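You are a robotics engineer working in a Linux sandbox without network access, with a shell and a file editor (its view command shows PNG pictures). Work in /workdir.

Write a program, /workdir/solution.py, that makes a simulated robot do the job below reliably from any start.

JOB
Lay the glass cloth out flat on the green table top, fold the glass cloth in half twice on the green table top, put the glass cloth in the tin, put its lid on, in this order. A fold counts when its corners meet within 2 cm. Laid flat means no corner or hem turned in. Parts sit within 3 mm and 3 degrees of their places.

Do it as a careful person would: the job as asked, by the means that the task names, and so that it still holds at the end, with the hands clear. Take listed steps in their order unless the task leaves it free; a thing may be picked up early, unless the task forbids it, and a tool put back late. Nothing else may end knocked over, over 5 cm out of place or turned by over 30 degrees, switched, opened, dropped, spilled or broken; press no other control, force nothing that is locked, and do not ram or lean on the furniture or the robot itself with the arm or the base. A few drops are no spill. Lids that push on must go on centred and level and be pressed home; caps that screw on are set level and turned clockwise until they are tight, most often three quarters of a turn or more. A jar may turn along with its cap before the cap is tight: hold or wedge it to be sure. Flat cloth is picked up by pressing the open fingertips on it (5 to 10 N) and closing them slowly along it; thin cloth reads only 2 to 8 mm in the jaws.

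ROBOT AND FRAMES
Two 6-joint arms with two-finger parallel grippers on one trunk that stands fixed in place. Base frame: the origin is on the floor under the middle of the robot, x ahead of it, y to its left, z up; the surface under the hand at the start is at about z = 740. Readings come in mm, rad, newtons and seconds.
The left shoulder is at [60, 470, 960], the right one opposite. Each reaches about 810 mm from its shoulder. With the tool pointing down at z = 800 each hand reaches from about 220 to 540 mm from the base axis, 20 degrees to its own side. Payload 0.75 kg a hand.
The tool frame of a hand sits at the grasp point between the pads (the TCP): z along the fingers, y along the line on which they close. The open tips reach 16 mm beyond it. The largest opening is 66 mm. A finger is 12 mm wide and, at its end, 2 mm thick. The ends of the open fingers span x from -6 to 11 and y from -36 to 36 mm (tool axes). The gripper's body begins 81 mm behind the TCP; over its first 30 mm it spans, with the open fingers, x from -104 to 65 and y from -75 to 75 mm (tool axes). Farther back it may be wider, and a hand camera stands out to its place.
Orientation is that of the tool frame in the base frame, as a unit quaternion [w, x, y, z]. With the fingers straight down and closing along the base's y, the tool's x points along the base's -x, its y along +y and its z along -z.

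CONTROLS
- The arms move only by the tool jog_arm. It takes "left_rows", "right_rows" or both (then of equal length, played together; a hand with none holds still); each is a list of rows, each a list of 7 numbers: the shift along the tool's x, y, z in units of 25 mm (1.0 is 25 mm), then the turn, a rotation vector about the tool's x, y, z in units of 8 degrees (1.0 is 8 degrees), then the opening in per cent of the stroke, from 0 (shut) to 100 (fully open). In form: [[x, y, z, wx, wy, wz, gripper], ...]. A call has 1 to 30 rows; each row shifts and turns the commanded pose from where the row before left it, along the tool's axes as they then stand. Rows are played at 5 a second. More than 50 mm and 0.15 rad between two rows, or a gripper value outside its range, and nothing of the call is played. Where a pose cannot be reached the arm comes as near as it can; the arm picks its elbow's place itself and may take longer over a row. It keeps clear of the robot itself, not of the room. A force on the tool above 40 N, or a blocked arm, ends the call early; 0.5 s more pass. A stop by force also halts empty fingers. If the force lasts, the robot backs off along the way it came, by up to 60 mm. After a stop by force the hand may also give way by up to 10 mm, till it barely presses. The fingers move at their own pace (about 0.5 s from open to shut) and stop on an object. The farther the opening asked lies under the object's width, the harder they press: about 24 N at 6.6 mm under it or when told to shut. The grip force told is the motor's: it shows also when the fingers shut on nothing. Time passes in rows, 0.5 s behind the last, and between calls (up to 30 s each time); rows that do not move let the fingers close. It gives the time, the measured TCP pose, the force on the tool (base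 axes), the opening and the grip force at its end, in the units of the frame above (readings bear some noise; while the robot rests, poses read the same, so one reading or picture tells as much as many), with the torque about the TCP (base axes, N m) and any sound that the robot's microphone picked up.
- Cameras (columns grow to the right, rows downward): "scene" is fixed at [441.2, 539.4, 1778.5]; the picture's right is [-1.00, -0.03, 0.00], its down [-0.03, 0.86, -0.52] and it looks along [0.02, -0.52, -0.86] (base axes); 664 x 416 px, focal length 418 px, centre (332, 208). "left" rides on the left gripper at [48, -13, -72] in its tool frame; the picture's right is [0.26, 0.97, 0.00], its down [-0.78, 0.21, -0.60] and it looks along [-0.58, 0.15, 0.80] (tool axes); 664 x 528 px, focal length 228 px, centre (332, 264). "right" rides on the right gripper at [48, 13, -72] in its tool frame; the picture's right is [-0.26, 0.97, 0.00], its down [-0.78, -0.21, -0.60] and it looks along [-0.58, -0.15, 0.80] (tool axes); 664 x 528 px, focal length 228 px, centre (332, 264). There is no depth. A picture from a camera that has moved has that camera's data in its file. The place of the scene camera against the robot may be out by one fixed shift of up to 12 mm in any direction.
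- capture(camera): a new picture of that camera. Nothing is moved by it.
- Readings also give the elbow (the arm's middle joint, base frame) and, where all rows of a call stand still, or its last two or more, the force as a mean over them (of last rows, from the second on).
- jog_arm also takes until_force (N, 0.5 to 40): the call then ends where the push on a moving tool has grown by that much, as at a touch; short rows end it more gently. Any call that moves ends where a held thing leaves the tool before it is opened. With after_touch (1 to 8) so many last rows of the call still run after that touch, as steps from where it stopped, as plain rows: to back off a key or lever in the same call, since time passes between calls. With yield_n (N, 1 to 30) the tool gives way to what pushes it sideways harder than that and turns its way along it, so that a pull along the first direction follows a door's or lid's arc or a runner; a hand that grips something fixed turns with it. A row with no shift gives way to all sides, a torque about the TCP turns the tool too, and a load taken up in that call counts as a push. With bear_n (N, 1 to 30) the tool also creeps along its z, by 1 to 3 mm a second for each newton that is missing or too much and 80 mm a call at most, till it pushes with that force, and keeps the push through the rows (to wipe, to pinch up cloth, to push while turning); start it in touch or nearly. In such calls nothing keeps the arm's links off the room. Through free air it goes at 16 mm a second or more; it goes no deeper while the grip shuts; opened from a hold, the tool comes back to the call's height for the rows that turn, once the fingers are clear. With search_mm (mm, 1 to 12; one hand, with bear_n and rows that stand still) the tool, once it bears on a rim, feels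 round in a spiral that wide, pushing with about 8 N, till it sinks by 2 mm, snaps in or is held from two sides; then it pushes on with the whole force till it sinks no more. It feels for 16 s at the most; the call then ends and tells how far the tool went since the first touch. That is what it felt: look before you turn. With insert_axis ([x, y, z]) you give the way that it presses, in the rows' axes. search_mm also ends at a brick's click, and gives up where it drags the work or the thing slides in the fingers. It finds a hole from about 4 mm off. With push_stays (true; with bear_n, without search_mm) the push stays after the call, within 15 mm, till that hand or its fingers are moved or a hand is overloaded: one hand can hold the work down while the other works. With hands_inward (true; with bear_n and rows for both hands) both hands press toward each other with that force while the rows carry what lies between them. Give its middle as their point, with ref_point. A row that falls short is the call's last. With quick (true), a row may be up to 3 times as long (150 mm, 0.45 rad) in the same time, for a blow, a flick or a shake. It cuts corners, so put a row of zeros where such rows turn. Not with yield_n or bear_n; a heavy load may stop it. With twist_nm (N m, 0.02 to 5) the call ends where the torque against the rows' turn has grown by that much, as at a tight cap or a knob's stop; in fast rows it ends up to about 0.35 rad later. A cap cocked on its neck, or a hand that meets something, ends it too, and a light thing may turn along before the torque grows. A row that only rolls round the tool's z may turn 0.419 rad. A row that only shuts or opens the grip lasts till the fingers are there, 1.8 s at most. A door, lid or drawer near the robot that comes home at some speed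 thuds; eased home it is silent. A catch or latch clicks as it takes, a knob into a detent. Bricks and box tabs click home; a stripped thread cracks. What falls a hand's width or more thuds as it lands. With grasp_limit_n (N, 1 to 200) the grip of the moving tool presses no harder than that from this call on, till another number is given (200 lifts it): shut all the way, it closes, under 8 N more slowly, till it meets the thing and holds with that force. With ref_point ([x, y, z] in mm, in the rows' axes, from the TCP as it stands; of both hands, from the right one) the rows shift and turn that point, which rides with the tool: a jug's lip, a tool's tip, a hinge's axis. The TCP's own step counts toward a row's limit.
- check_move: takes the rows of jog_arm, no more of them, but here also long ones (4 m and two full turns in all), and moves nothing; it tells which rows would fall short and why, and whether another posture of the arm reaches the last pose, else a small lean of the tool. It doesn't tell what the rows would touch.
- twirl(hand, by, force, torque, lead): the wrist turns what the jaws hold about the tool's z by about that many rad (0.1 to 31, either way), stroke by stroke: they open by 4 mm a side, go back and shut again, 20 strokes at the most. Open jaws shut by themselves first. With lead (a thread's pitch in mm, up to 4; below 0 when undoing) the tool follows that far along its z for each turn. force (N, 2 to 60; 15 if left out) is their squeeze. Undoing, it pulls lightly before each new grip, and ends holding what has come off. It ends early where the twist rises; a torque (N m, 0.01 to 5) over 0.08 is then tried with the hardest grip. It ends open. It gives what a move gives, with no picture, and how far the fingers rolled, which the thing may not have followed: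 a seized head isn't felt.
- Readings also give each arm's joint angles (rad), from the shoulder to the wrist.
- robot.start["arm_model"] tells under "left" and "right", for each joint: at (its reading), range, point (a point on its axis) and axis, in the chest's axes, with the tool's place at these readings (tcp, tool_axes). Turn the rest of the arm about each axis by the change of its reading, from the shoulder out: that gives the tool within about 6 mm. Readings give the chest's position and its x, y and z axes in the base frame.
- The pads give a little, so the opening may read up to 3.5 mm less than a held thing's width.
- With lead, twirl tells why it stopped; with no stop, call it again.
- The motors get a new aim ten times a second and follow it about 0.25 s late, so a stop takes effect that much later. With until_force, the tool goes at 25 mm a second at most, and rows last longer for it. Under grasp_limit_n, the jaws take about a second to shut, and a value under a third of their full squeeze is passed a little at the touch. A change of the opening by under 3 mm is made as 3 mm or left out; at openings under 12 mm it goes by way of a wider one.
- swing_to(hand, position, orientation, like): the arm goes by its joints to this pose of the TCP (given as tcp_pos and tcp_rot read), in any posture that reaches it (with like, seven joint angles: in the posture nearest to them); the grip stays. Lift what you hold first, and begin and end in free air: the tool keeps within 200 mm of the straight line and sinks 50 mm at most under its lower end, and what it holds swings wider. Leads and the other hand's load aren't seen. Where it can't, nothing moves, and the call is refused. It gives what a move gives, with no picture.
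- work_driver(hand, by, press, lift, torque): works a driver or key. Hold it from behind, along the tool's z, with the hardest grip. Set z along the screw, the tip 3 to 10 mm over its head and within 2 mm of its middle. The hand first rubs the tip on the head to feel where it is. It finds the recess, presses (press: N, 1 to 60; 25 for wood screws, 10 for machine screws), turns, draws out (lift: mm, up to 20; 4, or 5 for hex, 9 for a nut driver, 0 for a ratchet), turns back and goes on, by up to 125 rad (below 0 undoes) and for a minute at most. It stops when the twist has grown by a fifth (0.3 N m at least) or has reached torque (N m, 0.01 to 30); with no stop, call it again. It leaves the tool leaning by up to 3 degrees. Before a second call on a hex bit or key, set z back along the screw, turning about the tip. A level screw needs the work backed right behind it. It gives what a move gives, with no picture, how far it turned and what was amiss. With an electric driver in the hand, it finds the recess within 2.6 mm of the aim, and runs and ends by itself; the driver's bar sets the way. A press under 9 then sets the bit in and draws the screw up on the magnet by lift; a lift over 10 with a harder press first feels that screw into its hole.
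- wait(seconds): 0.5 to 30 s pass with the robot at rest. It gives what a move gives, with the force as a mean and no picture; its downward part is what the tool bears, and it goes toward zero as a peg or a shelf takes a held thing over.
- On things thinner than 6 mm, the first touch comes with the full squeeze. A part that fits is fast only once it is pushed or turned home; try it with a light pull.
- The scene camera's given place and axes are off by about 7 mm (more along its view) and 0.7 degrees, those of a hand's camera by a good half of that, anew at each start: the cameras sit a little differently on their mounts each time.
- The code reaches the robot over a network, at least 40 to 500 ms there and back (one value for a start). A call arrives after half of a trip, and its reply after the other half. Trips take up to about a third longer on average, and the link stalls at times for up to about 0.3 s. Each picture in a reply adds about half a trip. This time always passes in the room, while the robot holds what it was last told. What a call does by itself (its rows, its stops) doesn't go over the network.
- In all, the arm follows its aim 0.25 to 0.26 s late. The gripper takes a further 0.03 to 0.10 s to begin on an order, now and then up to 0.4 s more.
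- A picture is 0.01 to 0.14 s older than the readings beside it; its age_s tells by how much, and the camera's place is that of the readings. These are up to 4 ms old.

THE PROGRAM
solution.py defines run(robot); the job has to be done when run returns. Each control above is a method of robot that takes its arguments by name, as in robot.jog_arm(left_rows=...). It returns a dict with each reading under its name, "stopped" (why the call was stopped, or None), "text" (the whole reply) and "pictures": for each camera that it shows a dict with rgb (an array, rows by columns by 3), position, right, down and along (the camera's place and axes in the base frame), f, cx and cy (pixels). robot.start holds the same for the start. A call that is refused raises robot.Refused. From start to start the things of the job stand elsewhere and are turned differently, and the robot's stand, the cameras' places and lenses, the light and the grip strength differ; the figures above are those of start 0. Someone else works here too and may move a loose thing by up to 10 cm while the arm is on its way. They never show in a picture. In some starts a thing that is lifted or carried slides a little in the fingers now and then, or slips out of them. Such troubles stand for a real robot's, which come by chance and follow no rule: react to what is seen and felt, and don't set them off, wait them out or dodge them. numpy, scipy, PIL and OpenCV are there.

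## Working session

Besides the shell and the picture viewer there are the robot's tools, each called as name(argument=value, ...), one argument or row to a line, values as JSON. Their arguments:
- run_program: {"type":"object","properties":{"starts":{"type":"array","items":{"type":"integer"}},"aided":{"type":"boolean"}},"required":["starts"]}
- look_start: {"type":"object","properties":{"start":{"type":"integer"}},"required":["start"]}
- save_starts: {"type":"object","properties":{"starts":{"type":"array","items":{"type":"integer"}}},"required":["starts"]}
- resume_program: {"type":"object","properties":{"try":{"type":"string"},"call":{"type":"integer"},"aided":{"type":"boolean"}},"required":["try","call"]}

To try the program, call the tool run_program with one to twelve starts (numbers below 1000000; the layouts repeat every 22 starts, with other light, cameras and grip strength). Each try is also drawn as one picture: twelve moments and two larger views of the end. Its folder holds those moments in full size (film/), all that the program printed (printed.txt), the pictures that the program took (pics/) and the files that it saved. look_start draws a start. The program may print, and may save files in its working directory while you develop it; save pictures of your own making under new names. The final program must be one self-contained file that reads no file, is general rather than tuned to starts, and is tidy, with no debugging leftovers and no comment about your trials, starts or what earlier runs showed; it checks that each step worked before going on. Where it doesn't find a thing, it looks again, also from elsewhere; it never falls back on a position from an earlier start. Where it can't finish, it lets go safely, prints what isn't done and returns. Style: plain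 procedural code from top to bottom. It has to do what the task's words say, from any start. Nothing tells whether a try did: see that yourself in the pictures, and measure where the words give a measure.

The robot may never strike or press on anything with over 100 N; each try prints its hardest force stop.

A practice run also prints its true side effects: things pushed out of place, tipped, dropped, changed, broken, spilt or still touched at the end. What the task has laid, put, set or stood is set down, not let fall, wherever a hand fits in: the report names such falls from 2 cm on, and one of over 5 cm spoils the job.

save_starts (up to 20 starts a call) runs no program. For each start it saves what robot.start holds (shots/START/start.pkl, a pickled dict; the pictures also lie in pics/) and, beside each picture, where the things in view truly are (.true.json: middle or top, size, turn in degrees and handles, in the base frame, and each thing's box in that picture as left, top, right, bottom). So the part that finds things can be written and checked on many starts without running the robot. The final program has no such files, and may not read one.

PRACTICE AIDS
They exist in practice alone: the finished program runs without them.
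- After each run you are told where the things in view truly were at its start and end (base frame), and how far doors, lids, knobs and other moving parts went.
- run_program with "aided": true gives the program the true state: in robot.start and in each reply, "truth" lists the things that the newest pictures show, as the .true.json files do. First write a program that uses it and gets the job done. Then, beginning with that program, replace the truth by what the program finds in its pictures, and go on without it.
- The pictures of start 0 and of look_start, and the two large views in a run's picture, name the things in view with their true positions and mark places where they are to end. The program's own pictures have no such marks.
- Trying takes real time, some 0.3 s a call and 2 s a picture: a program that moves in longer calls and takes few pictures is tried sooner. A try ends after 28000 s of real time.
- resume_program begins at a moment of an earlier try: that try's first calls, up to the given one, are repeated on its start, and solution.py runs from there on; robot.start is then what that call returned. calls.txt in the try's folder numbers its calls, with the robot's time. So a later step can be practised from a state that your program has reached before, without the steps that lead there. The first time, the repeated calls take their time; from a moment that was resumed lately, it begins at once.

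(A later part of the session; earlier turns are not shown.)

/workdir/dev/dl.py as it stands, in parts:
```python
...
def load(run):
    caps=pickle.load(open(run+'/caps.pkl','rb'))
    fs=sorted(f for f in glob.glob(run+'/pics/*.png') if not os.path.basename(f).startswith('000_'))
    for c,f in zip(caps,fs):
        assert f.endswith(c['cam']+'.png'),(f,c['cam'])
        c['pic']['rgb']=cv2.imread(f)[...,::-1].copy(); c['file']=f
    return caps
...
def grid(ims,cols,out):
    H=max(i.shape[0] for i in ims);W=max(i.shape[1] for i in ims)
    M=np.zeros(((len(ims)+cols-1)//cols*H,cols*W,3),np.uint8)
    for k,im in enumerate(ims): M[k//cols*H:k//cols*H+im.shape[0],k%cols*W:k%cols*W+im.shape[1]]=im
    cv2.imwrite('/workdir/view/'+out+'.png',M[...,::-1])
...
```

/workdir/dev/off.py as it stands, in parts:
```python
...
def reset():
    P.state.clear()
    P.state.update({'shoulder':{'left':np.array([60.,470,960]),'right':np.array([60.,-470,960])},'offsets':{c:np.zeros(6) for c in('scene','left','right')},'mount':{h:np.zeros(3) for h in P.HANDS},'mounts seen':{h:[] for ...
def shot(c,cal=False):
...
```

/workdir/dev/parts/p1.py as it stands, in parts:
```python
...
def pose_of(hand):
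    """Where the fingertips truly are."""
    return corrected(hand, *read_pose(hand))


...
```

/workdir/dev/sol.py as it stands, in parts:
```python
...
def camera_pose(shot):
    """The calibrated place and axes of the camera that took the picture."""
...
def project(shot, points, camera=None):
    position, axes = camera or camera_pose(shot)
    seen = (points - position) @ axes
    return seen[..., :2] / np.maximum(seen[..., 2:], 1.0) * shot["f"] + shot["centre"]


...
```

```bash
cd /workdir && cat dev/dbg.py dev/x1.py dev/x2.py dev/off.py dev/dl.py dev/m.py
```

```text
# ---- debugging only
import pickle as _pk, time as _tm, os as _os
_D={'caps':[],'t0':_tm.time(),'truth':{},'log':None}
def _fmt(x):
    if isinstance(x,np.ndarray): return '['+' '.join(_fmt(v) for v in x)+']'
    if isinstance(x,(float,np.floating)): return '%.1f'%x if abs(x)>=3 else '%.2f'%x
    if isinstance(x,(list,tuple)): return '('+' '.join(_fmt(v) for v in x)+')'
    if isinstance(x,dict): return ' '.join('%s=%s'%(k,_fmt(v)) for k,v in x.items())
    return str(x)
def note(*a):
    if _D['log'] is None: _D['log']=open(_os.environ.get('DLOG','log.txt'),'a')
    _D['log'].write('%5.1f '%state.get('readings',{}).get('time',0)+' '.join(_fmt(x) for x in a)+'\n'); _D['log'].flush()
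def trace(hands):
    r=state['readings']; _D['calls']=_D.get('calls',0)+1
    for h in hands:
        p,R=pose_of(h); a=aim_of(h)[0]
        note('  .',h[0],p,'lag',p-a,'hd %.0f tl %.0f'%(bearing(-R[:,0]),np.degrees(np.arccos(-R[2,2]))),'F',np.array(r[h+'_force']),'g',r[h+'_grip_width'],'w%.0f'%(_tm.time()-_D['t0']))
def record(camera,reply):
    for t in reply.get('truth') or []:
        if 'centre' in t: _D['truth'][t['name']]=t
    _D['caps'].append(dict(cam=camera,truth=reply.get('truth'),read={k:v for k,v in state['readings'].items() if k not in('pictures','text','truth','arm_model')},pic={k:v for k,v in reply['pictures'][camera].items() if k!='rgb'},
       cal=dict(offsets={k:v.copy() for k,v in state['offsets'].items()},mount=dict(state['mount']),tin=state.get('tin'),top=state.get('top'))))
    _pk.dump(_D['caps'],open('caps.pkl','wb'))
def true_cloth(tag,fresh=False):
    if fresh: record('scene',state['robot'].capture(camera='scene'))
    c=_D['truth'].get('glass cloth')
    if c: note('TRUE',tag,'open',c['lies_open'],'top',c['top_z'],np.array(c['own_corners']).astype(int).tolist())
    return c and np.array(c['own_corners'])
def true_thing(name):
    t=_D['truth'].get(name)
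    if t: note('TRUE',name,t['centre'],t['yaw'],'tilt',t['tilt'])
def draw(tag,view,marks=(),lines=()):
    im=view['rgb'].copy(); im[~view['known']]//=2
    def px(p): return tuple(int(round(v)) for v in ((np.array(p[:2])-view['origin'])/view['cell']))
    if view.get('outline') is not None:
        for p in view['outline']: 
            u=px(p)
            if 0<=u[1]<im.shape[0] and 0<=u[0]<im.shape[1]: im[u[1],u[0]]=(255,255,0)
    for m in marks: cv2.circle(im,px(m),3,(255,0,255),1)
    for a,b in lines: cv2.line(im,px(a),px(b),(0,0,255),1)
    c=_D['truth'].get('glass cloth')
    im=cv2.resize(im,(330,330),interpolation=cv2.INTER_AREA if im.shape[0]>330 else cv2.INTER_LINEAR); k=330/view['rgb'].shape[0]
    im=np.ascontiguousarray(im.transpose(1,0,2)[::-1,::-1])
    if c:
        for i,p in enumerate(c['own_corners']):
            u=px(p); u=(int(330-u[1]*k),int(330-u[0]*k)); cv2.drawMarker(im,u,(0,0,0),cv2.MARKER_CROSS,7); cv2.putText(im,str(i),(u[0]+3,u[1]-3),0,.4,(0,0,0))
    _D['n']=_D.get('n',0)+1
    cv2.imwrite('%s%03d_%s.png'%(_os.environ.get('DPRE','d'),_D['n'],tag),im[...,::-1])
def dump_state(tag):
    _pk.dump({k:v for k,v in state.items() if k not in('robot','sightings','readings')},open('state_%s.pkl'%tag,'wb')); note('STATE',tag)
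def start_no():
    return int(_os.getcwd().split('start')[-1].split('_')[0])
def resume(robot,path):
    state.clear(); state.update(_pk.load(open(path,'rb'))); state.update(robot=robot,readings=robot.start,sightings=[])
    state['aim']={h:read_pose(h) for h in HANDS}
    state['opening']={h:(0. if grip_width(h)<14 else min(100.,grip_width(h)/.65)) for h in HANDS}
def variant(name):
    for k in range(999):
        try: _os.makedirs('/workdir/cnt/%s_%d'%(name,k)); note('VARIANT',k); return k
        except FileExistsError: pass
def closeup(tag,hand,place,half=70):
    draw(tag,table_view([snap(hand)],np.array(place[:2],float),half,0.5))
FLAT_TRIES=3; PRESS_PICS=True
def run(robot):
    begin(robot)
    try:
        make_room()
        dump_state('room')
        # probe the stand's keep-out zone
        for x in (262,240,220,200):
            p,R=state['aim']['left']; g=as_read('left',np.array([x,170,745.]),tool_axes(-45))
            rv=Rotation.from_matrix(R.T@g[1]).as_rotvec()
            note('CHECK',x,robot.check_move(left_rows=[[*map(float,R.T@(g[0]-p)/25),*map(float,np.degrees(rv)/8),100]])['text'][:300])
        lay_flat()
    except Unfinished as e:
        note('UNFINISHED',e)
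        try: draw('last',survey(np.array([NEAR_HEM+CLOTH/2,state['middle']])))
        except Unfinished: pass
    dump_state('end')
FLAT_TRIES=3; PRESS_PICS=False
V=[(90,30,13,10,8,10),(0,30,10,13,8,10),(45,30,10,10,8,10),(90,20,9,9,8,10),(90,30,13,10,8,25),(90,44,20,12,8,10)]
def run(robot):
    resume(robot,'/workdir/runs/008_start3/state_end.pkl')
    ridge,op,a,b,force,zr=V[variant('A')]; note(ridge,op,a,b,force,zr)
    oc=true_cloth('begin',True); far={'left':oc[3],'right':oc[2]}; near={'left':oc[0],'right':oc[1]}
    aims={}
    for h in HANDS:
        p=far[h][:2]-[a,SIDE[h]*b]; hd=-SIDE[h]*ridge
        for hd in np.linspace(hd,azimuth(h,p),10):
            t=least_tilt(h,at(p,TABLE),hd,margin=8)
            if t is not None and t<34: break
        aims[h]=(p,tool_axes(hd,t))
    hover(aims); off={}
    for h in HANDS:
        c=corner_below(h,dict(place=far[h][:2],inward=-SIDE[h]*135),30); off[h]=c['place']-far[h][:2]
        aims[h]=(aims[h][0]+off[h],aims[h][1])
    move({h:(at(p,TABLE+10),R,op) for h,(p,R) in aims.items()},speed=150)
    home_in({h:p for h,(p,R) in aims.items()},2.,2)
    move({h:(None,None,None) for h in HANDS},rest=6,bear_n=force); note(state['readings']['text'][-500:])
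    note('pressed',{h:pose_of(h)[0]-at(p,TABLE) for h,(p,R) in aims.items()})
    move({h:(None,None,0) for h in HANDS},rest=1,bear_n=force)
    move({h:(None,None,0) for h in HANDS})
    [snap(h) for h in HANDS]
    for h in HANDS: state['aim'][h]=read_pose(h)
    move({h:(at(pose_of(h)[0],TABLE+40),None,None) for h in HANDS},speed=100); true_cloth('lifted',True)
    P={h:[] for h in HANDS}
    for h in HANDS:
        s=aims[h][0]; e=near[h][:2]+[a,-SIDE[h]*b]+off[h]
        for u,z in((.15,85),(.33,125),(.5,135),(.7,110),(.88,65),(1.02,zr+5)):
            P[h].append(carrying(h,at(s+(e-s)*u,TABLE+z),-SIDE[h]*ridge))
    follow(P,speed=150); true_cloth('held',True)
    set_grip(HANDS,36)
    hover({h:(near[h][:2]+[10,-10*SIDE[h]],tool_axes(-SIDE[h]*45)) for h in HANDS})
    for h in HANDS: closeup('rel'+h[0],h,near[h][:2]+[25,-25*SIDE[h]])
    true_cloth('end',True)
# offline helpers
import os,sys,glob,pickle
os.environ['DLOG']='/tmp/dlog.txt'; os.environ['DPRE']='/tmp/dd/d'
os.system('rm -rf /tmp/dd /tmp/dlog.txt; mkdir -p /tmp/dd')
sys.path.insert(0,'/workdir/dev')
import numpy as np, cv2, dl
import sol as P
np.set_printoptions(suppress=True,linewidth=200,precision=1)
def reset():
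    P.state.clear()
    P.state.update({'shoulder':{'left':np.array([60.,470,960]),'right':np.array([60.,-470,960])},'offsets':{c:np.zeros(6) for c in('scene','left','right')},'mount':{h:np.zeros(3) for h in P.HANDS},'mounts seen':{h:[] for h in P.HANDS},'table colour':{},'sightings':[]})
def shot(c,cal=False):
    P.state['readings']=c['read']
    s=P.prepare(c['cam'],c['pic'])
    if cal:
        P.state['offsets']=c['cal']['offsets']; P.state['mount']=dict(c['cal']['mount'])
        for k in('tin','top'):
            if c['cal'].get(k) is not None: P.state[k]=c['cal'][k]
    for t in c['truth'] or []:
        if 'centre' in t: P._D['truth'][t['name']]=t
    return s
def sheet(out,cols=6,sc=1.,pat='/tmp/dd/d*.png'):
    ims=[cv2.imread(f) for f in sorted(glob.glob(pat))]
    dl.grid([cv2.resize(i,None,fx=sc,fy=sc,interpolation=cv2.INTER_AREA)[...,::-1] for i in ims],cols,out)
import pickle,glob,cv2,numpy as np,json,os
from scipy.spatial.transform import Rotation as Rot
def load(run):
    caps=pickle.load(open(run+'/caps.pkl','rb'))
    fs=sorted(f for f in glob.glob(run+'/pics/*.png') if not os.path.basename(f).startswith('000_'))
    for c,f in zip(caps,fs):
        assert f.endswith(c['cam']+'.png'),(f,c['cam'])
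        c['pic']['rgb']=cv2.imread(f)[...,::-1].copy(); c['file']=f
    return caps
def camR(p): return np.array([p['right'],p['down'],p['along']]).T
def proj(p,X):
    q=(np.atleast_2d(X)-p['position'])@camR(p); return q[:,:2]/q[:,2:]*p['f']+[p['cx'],p['cy']]
def thing(c,name):
    for t in c['truth']:
        if t['name']==name and 'centre' in t: return t
def grid(ims,cols,out):
    H=max(i.shape[0] for i in ims);W=max(i.shape[1] for i in ims)
    M=np.zeros(((len(ims)+cols-1)//cols*H,cols*W,3),np.uint8)
    for k,im in enumerate(ims): M[k//cols*H:k//cols*H+im.shape[0],k%cols*W:k%cols*W+im.shape[1]]=im
    cv2.imwrite('/workdir/view/'+out+'.png',M[...,::-1])
def rough_cloth(rgb):
    f=cv2.GaussianBlur(rgb.astype(np.float32),(0,0),0.8)+4
    L=np.log(f); g=L[...,1]-(L[...,0]+L[...,2])/2; b=L[...,2]-L[...,0]
    gm=np.median(g[g>0.18]); v=np.median(f[...,1][g>0.18])
    return ((g<gm*.5)&(b<0.3)&(f.max(2)>0.5*v)).astype(np.uint8)
import sys,cv2,numpy as np,glob
# montage: out cols scale files...
out,cols,sc=sys.argv[1],int(sys.argv[2]),float(sys.argv[3])
ims=[]
for f in sys.argv[4:]:
    crop=None
    if '@' in f: f,c=f.split('@'); crop=[int(x) for x in c.split(',')]
    im=cv2.imread(f)
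    if crop: im=im[crop[1]:crop[3],crop[0]:crop[2]]
    im=cv2.resize(im,None,fx=sc,fy=sc,interpolation=cv2.INTER_AREA if sc<1 else cv2.INTER_CUBIC)
    cv2.putText(im,f.split('/')[-1][:-4],(3,12),0,.42,(0,255,255),1)
    ims.append(im)
H=max(i.shape[0] for i in ims);W=max(i.shape[1] for i in ims)
rows=(len(ims)+cols-1)//cols
M=np.zeros((rows*H,cols*W,3),np.uint8)
for k,im in enumerate(ims): M[k//cols*H:k//cols*H+im.shape[0],k%cols*W:k%cols*W+im.shape[1]]=im
cv2.imwrite('/workdir/view/'+out+'.png',M)
```

```bash
cd /workdir; ls runs/008_start3; ls start0/pics
```

```text
calls.txt
caps.pkl
d001_survey.png
d002_hoverl.png
d003_hoverr.png
d004_hoverr.png
d005_survey.png
d006_hoverr.png
d007_hoverl.png
d008_survey.png
d009_hoverl.png
d010_hoverr.png
d011_last.png
film
film.png
log.txt
pics
printed.txt
solution.py
state_end.pkl
state_room.pkl
000_left.json
000_left.png
000_right.json
000_right.png
000_scene.json
000_scene.png
```

View /workdir/start0/pics/000_scene.png

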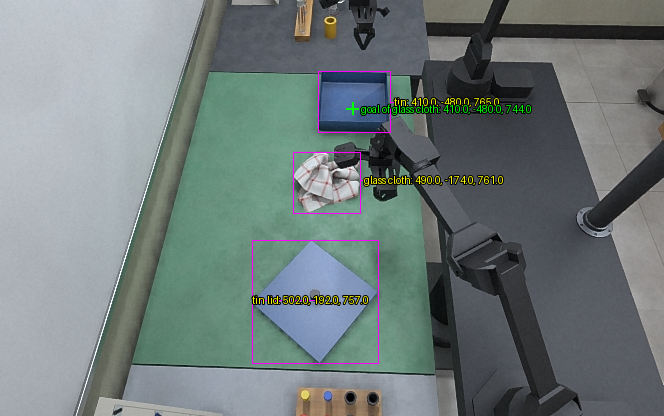

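```bash
cd /workdir && python3 dev/m.py a 6 0.8 $(for s in 0 1 2 3 4 5; do ls runs/008_start$s/d*survey.png runs/008_start$s/d*last.png 2>/dev/null| head -4; done) && grep -v '  \. ' runs/008_start3/log.txt | cut -c1-220 | tail -60
```

```text
 63.8 LOST left None [348.9 73.5 782.3] [362.6 53.3 843.1] time: 63.8
left_tcp_pos: [348.9, 73.5, 782.3]
left_tcp_rot: [-0.096, 0.455, 0.884, 0.041]
left_force: [10.8, -13.9, -19.8]
left_ft_torque: [0.72, 0.66, 0.09]
left_grip_width: 36.2
left_grip_force: 0.0
left_joint angles: [0.935, 0.85, 0.0, 1.189, 0.014, 1.312, -0.019]
left_elbow: [217.2, 257.1, 1113.
 64.9 LOST left stopped in row 3 (left hand): the arm was blocked; the commanded pose is now the measured one [348.0 73.6 794.6] [457.3 106.1 1021.1] time: 64.9
left_tcp_pos: [348.0, 73.6, 794.6]
left_tcp_rot: [-0.107, 0.455, 0.883, 0.045]
left_force: [2.1, -2.6, 0.7]
left_ft_torque: [0.04, 0.03, -0.04]
left_grip_width: 36.2
left_grip_force: 0.1
left_joint angles: [0.937, 0.843, 0.0, 1.161, 0.014, 1.37, -0.019]
left_elbow: [216.0, 258.2, 1115.0]

 64.9 LOST right stopped in row 3 (left hand): the arm was blocked; the commanded pose is now the measured one [394.5 -136.9 802.8] [457.4 -243.7 1030.4] time: 64.9
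left_tcp_pos: [348.0, 73.6, 794.6]
left_tcp_rot: [-0.107, 0.455, 0.883, 0.045]
left_force: [2.1, -2.6, 0.7]
left_ft_torque: [0.04, 0.03, -0.04]
left_grip_width: 36.2
left_grip_force: 0.1
left_joint angles: [0.937, 0.843, 0.0, 1.161, 0.014, 1.37, -0.019]
left_elbow: [216.0, 258.2, 1115.0]

 64.9 TRUE survey open 0.34 top 794.0 ((335 94 741) (370 -159 742) (517 -58 741) (416 98 744))
 64.9 ROUND 1 area 0.36 9 corners show
 64.9 options ((-78.1 True [344.3 -44.6] [367.4 -162.3]) (-76.9 True [334.4 93.2] [344.3 -44.6]) (-67.5 True [334.4 93.2] [365.3 -91.1]))
 69.1 corner right [367.4 -162.3] place=[366.6 -162.3] inward=56.7 index=451 angles=[106.7 94.1 71.6]
 72.4 pressed right=[2.72 2.80 0.39]
 80.3 LOST right stopped in row 3 (right hand): the held thing left the tool; the commanded pose is now the measured one [378.5 -139.1 778.9] [385.2 -131.3 794.2] time: 80.3
left_tcp_pos: [323.6, 83.1, 925.2]
left_tcp_rot: [-0.011, 0.471, 0.882, -0.003]
left_force: [2.0, -1.5, 0.1]
left_ft_torque: [0.06, 0.03, 0.01]
left_grip_width: 66.1
left_grip_force: 0.0
left_joint angles: [0.967, 0.445, 0.0, 1.398, 0.016, 1.319, -0.017]
left_elbow: [163.8, 320.1, 1205.0]
 83.8 corner left [344.3 -44.6] ()
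 90.5 TRUE survey open 0.34 top 793.0 ((335 94 741) (366 -161 745) (518 -58 741) (416 98 745))
 90.5 ROUND 2 area 0.35 6 corners show
 90.5 options ((-55.4 True [333.2 87.0] [363.9 -160.4]) (-43.3 True [321.5 33.5] [363.9 -160.4]) (-14.3 True [413.8 91.4] [321.5 33.5]))
 95.7 corner left [333.2 87.0] place=[333.1 93.4] inward=-49.3 index=371 angles=[84.4 95.1 82.3]
 98.2 pressed left=[3.5 -5.3 2.17]
107.3 corner right [363.9 -160.4] place=[355.6 -157.7] inward=52.2 index=457 angles=[87.2 85.5 67.8]
111.4 pressed right=[1.17 3.2 0.30]
117.5 span 244.0 242.5 1.53
118.3 span 268.0 269.4 -1.43
119.1 span 292.0 287.6 4.4
119.9 span 306.0 300.4 5.6
120.8 span 320.0 303.0 17.0
122.6 TRUE hang open 0.11 top 1143.0 ((695 160 1098) (702 -158 1124) (711 -146 814) (766 189 834))
131.1 UNFINISHED the cloth does not come to lie flat
133.4 TRUE survey open 0.96 top 755.0 ((287 169 749) (299 -168 741) (636 -175 741) (629 179 742))
133.4 STATE end
```

View /workdir/view/a.png

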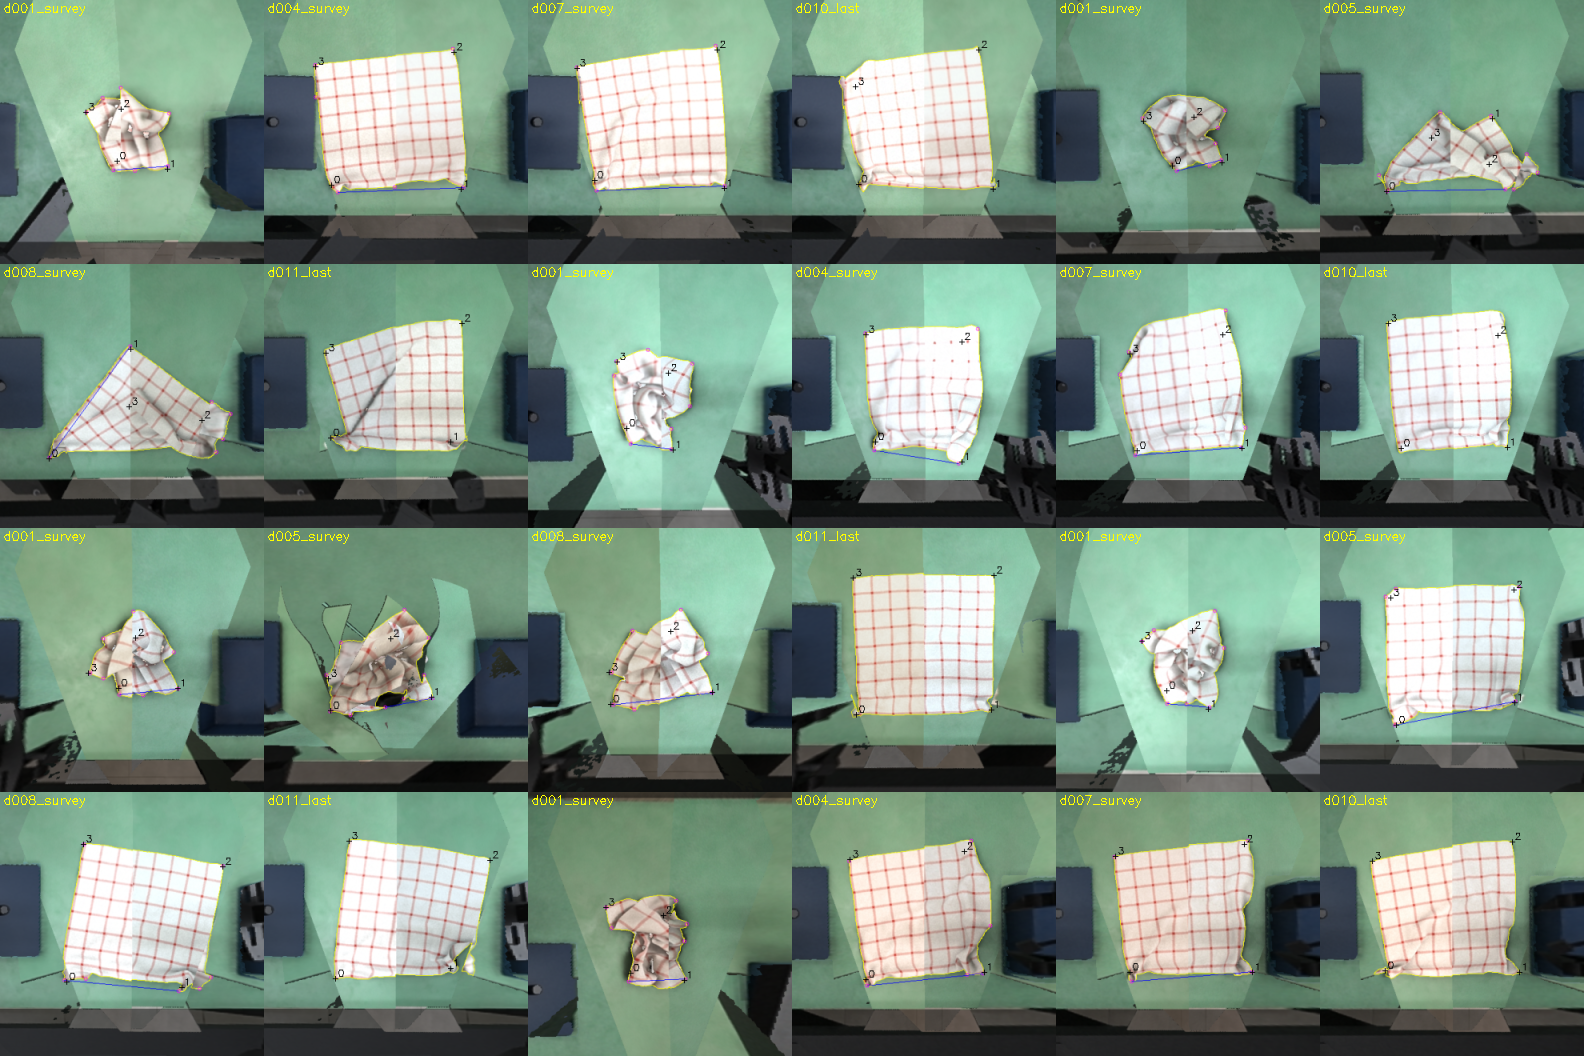

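```bash
cd /workdir && grep -v '  \. ' runs/009_start3/log.txt | cut -c1-260 | head -30; cat > /tmp/g.py <<'E'
import sys; sys.path.insert(0,'/workdir/dev')
from off import *
B=np.array([[0,y,-95,22] for y in(-58,-29,0,29,58)]+[[58,14,-78,26],[58,-14,-78,26],[-45,0,-100,24],[-82,0,-100,24],[0,0,-130,40],[0,0,-165,40],[0,0,-200,40],[0,22,-50,20],[0,-22,-50,20],[0,0,0,20]],float)
ims=[]
for run in('008_start3','008_start2'):
  caps=dl.load('/workdir/runs/'+run); reset()
  for k,c in enumerate(caps[:22]):
    s=shot(c,True); im=s['rgb'].copy(); n=0
    for h in P.HANDS:
        if h==c['cam']: continue
        tip,ax=P.pose_of(h); X=tip-ax@P.TIP+B[:,:3]@ax.T
        pos,A=P.camera_pose(s); d=(X-pos)@A[:,2]
        if d.min()<60: continue
        u=P.project(s,X)
        if not(0<u[2,0]<664 and 0<u[2,1]<im.shape[0]): continue
        im=(255*(im/255.)**.5).astype(np.uint8) if n==0 else im
        cx,cy=u[2]; r=190*s['f']/d[2]
        M=np.array([[200/r,0,200-cx*200/r],[0,200/r,200-cy*200/r]]); o=cv2.warpAffine(im,M,(400,400),flags=cv2.INTER_CUBIC); n=1
        for p,dd,b in zip(u,d,B): cv2.circle(o,tuple(int(v) for v in M@[*p,1]),int(b[3]*s['f']/dd*200/r),(255,255,0),1)
        ims.append((-s['f']/d[2],len(ims),o))
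ims.sort(key=lambda t:t[:2]); print(len(ims),[round(-i[0],2) for i in ims[:12]])
dl.grid([i[2] for i in ims[:8]],4,'a')
E
python3 /tmp/g.py
```

```text
133.4 VARIANT 0
133.4 90 30 13 10 8 10
133.4 TRUE begin open 0.96 top 755.0 ((287 169 749) (299 -168 741) (636 -175 741) (629 179 742))
135.8 corner left [629.0 179.0] place=[630.6 172.9] inward=226.8 index=226 angles=[107.9 101.8 97.5]
135.8 corner right [636.0 -175.0] place=[632.5 -178.5] inward=135.3 index=40 angles=[105.1 98.1 94.1]
141.2 1]
right_mean force: [-5.55, -2.32, 2.75]
right_ft_torque: [0.02, 0.05, 0.05]
right_grip_width: 30.2
right_grip_force: 0.3
right_joint angles: [0.346, 1.126, 0.0, 0.792, 0.602, 0.944, -1.236]
right_elbow: [338.9, -369.9, 1035.0]
left joints allow a turn about the tool's z of: [1.571, -4.363]
right joints allow a turn about the tool's z of: [4.189, -1.745]
chest position: [-0.2, 0.1, 959.8]
chest axes: [[1.0, 0.0, 0.0003], [0.0, 1.0, 0.0], [-0.0003, 0.0, 1.0]]
stops so far: 3, the hardest at 47 N
141.2 pressed left=[6.8 -7.1 9.0] right=[7.9 9.4 2.49]
145.2 TRUE lifted open 0.97 top 753.0 ((288 166 746) (308 -181 741) (652 -167 746) (626 168 750))
149.3 TRUE held open 0.97 top 753.0 ((288 166 746) (308 -181 741) (652 -167 746) (626 168 750))
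153.0 TRUE end open 0.97 top 754.0 ((291 163 745) (318 -184 741) (653 -167 746) (626 169 750))
36 [np.float64(0.67), np.float64(0.66), np.float64(0.65), np.float64(0.65), np.float64(0.65), np.float64(0.64), np.float64(0.62), np.float64(0.61), np.float64(0.59), np.float64(0.59), np.float64(0.54), np.float64(0.54)]
```

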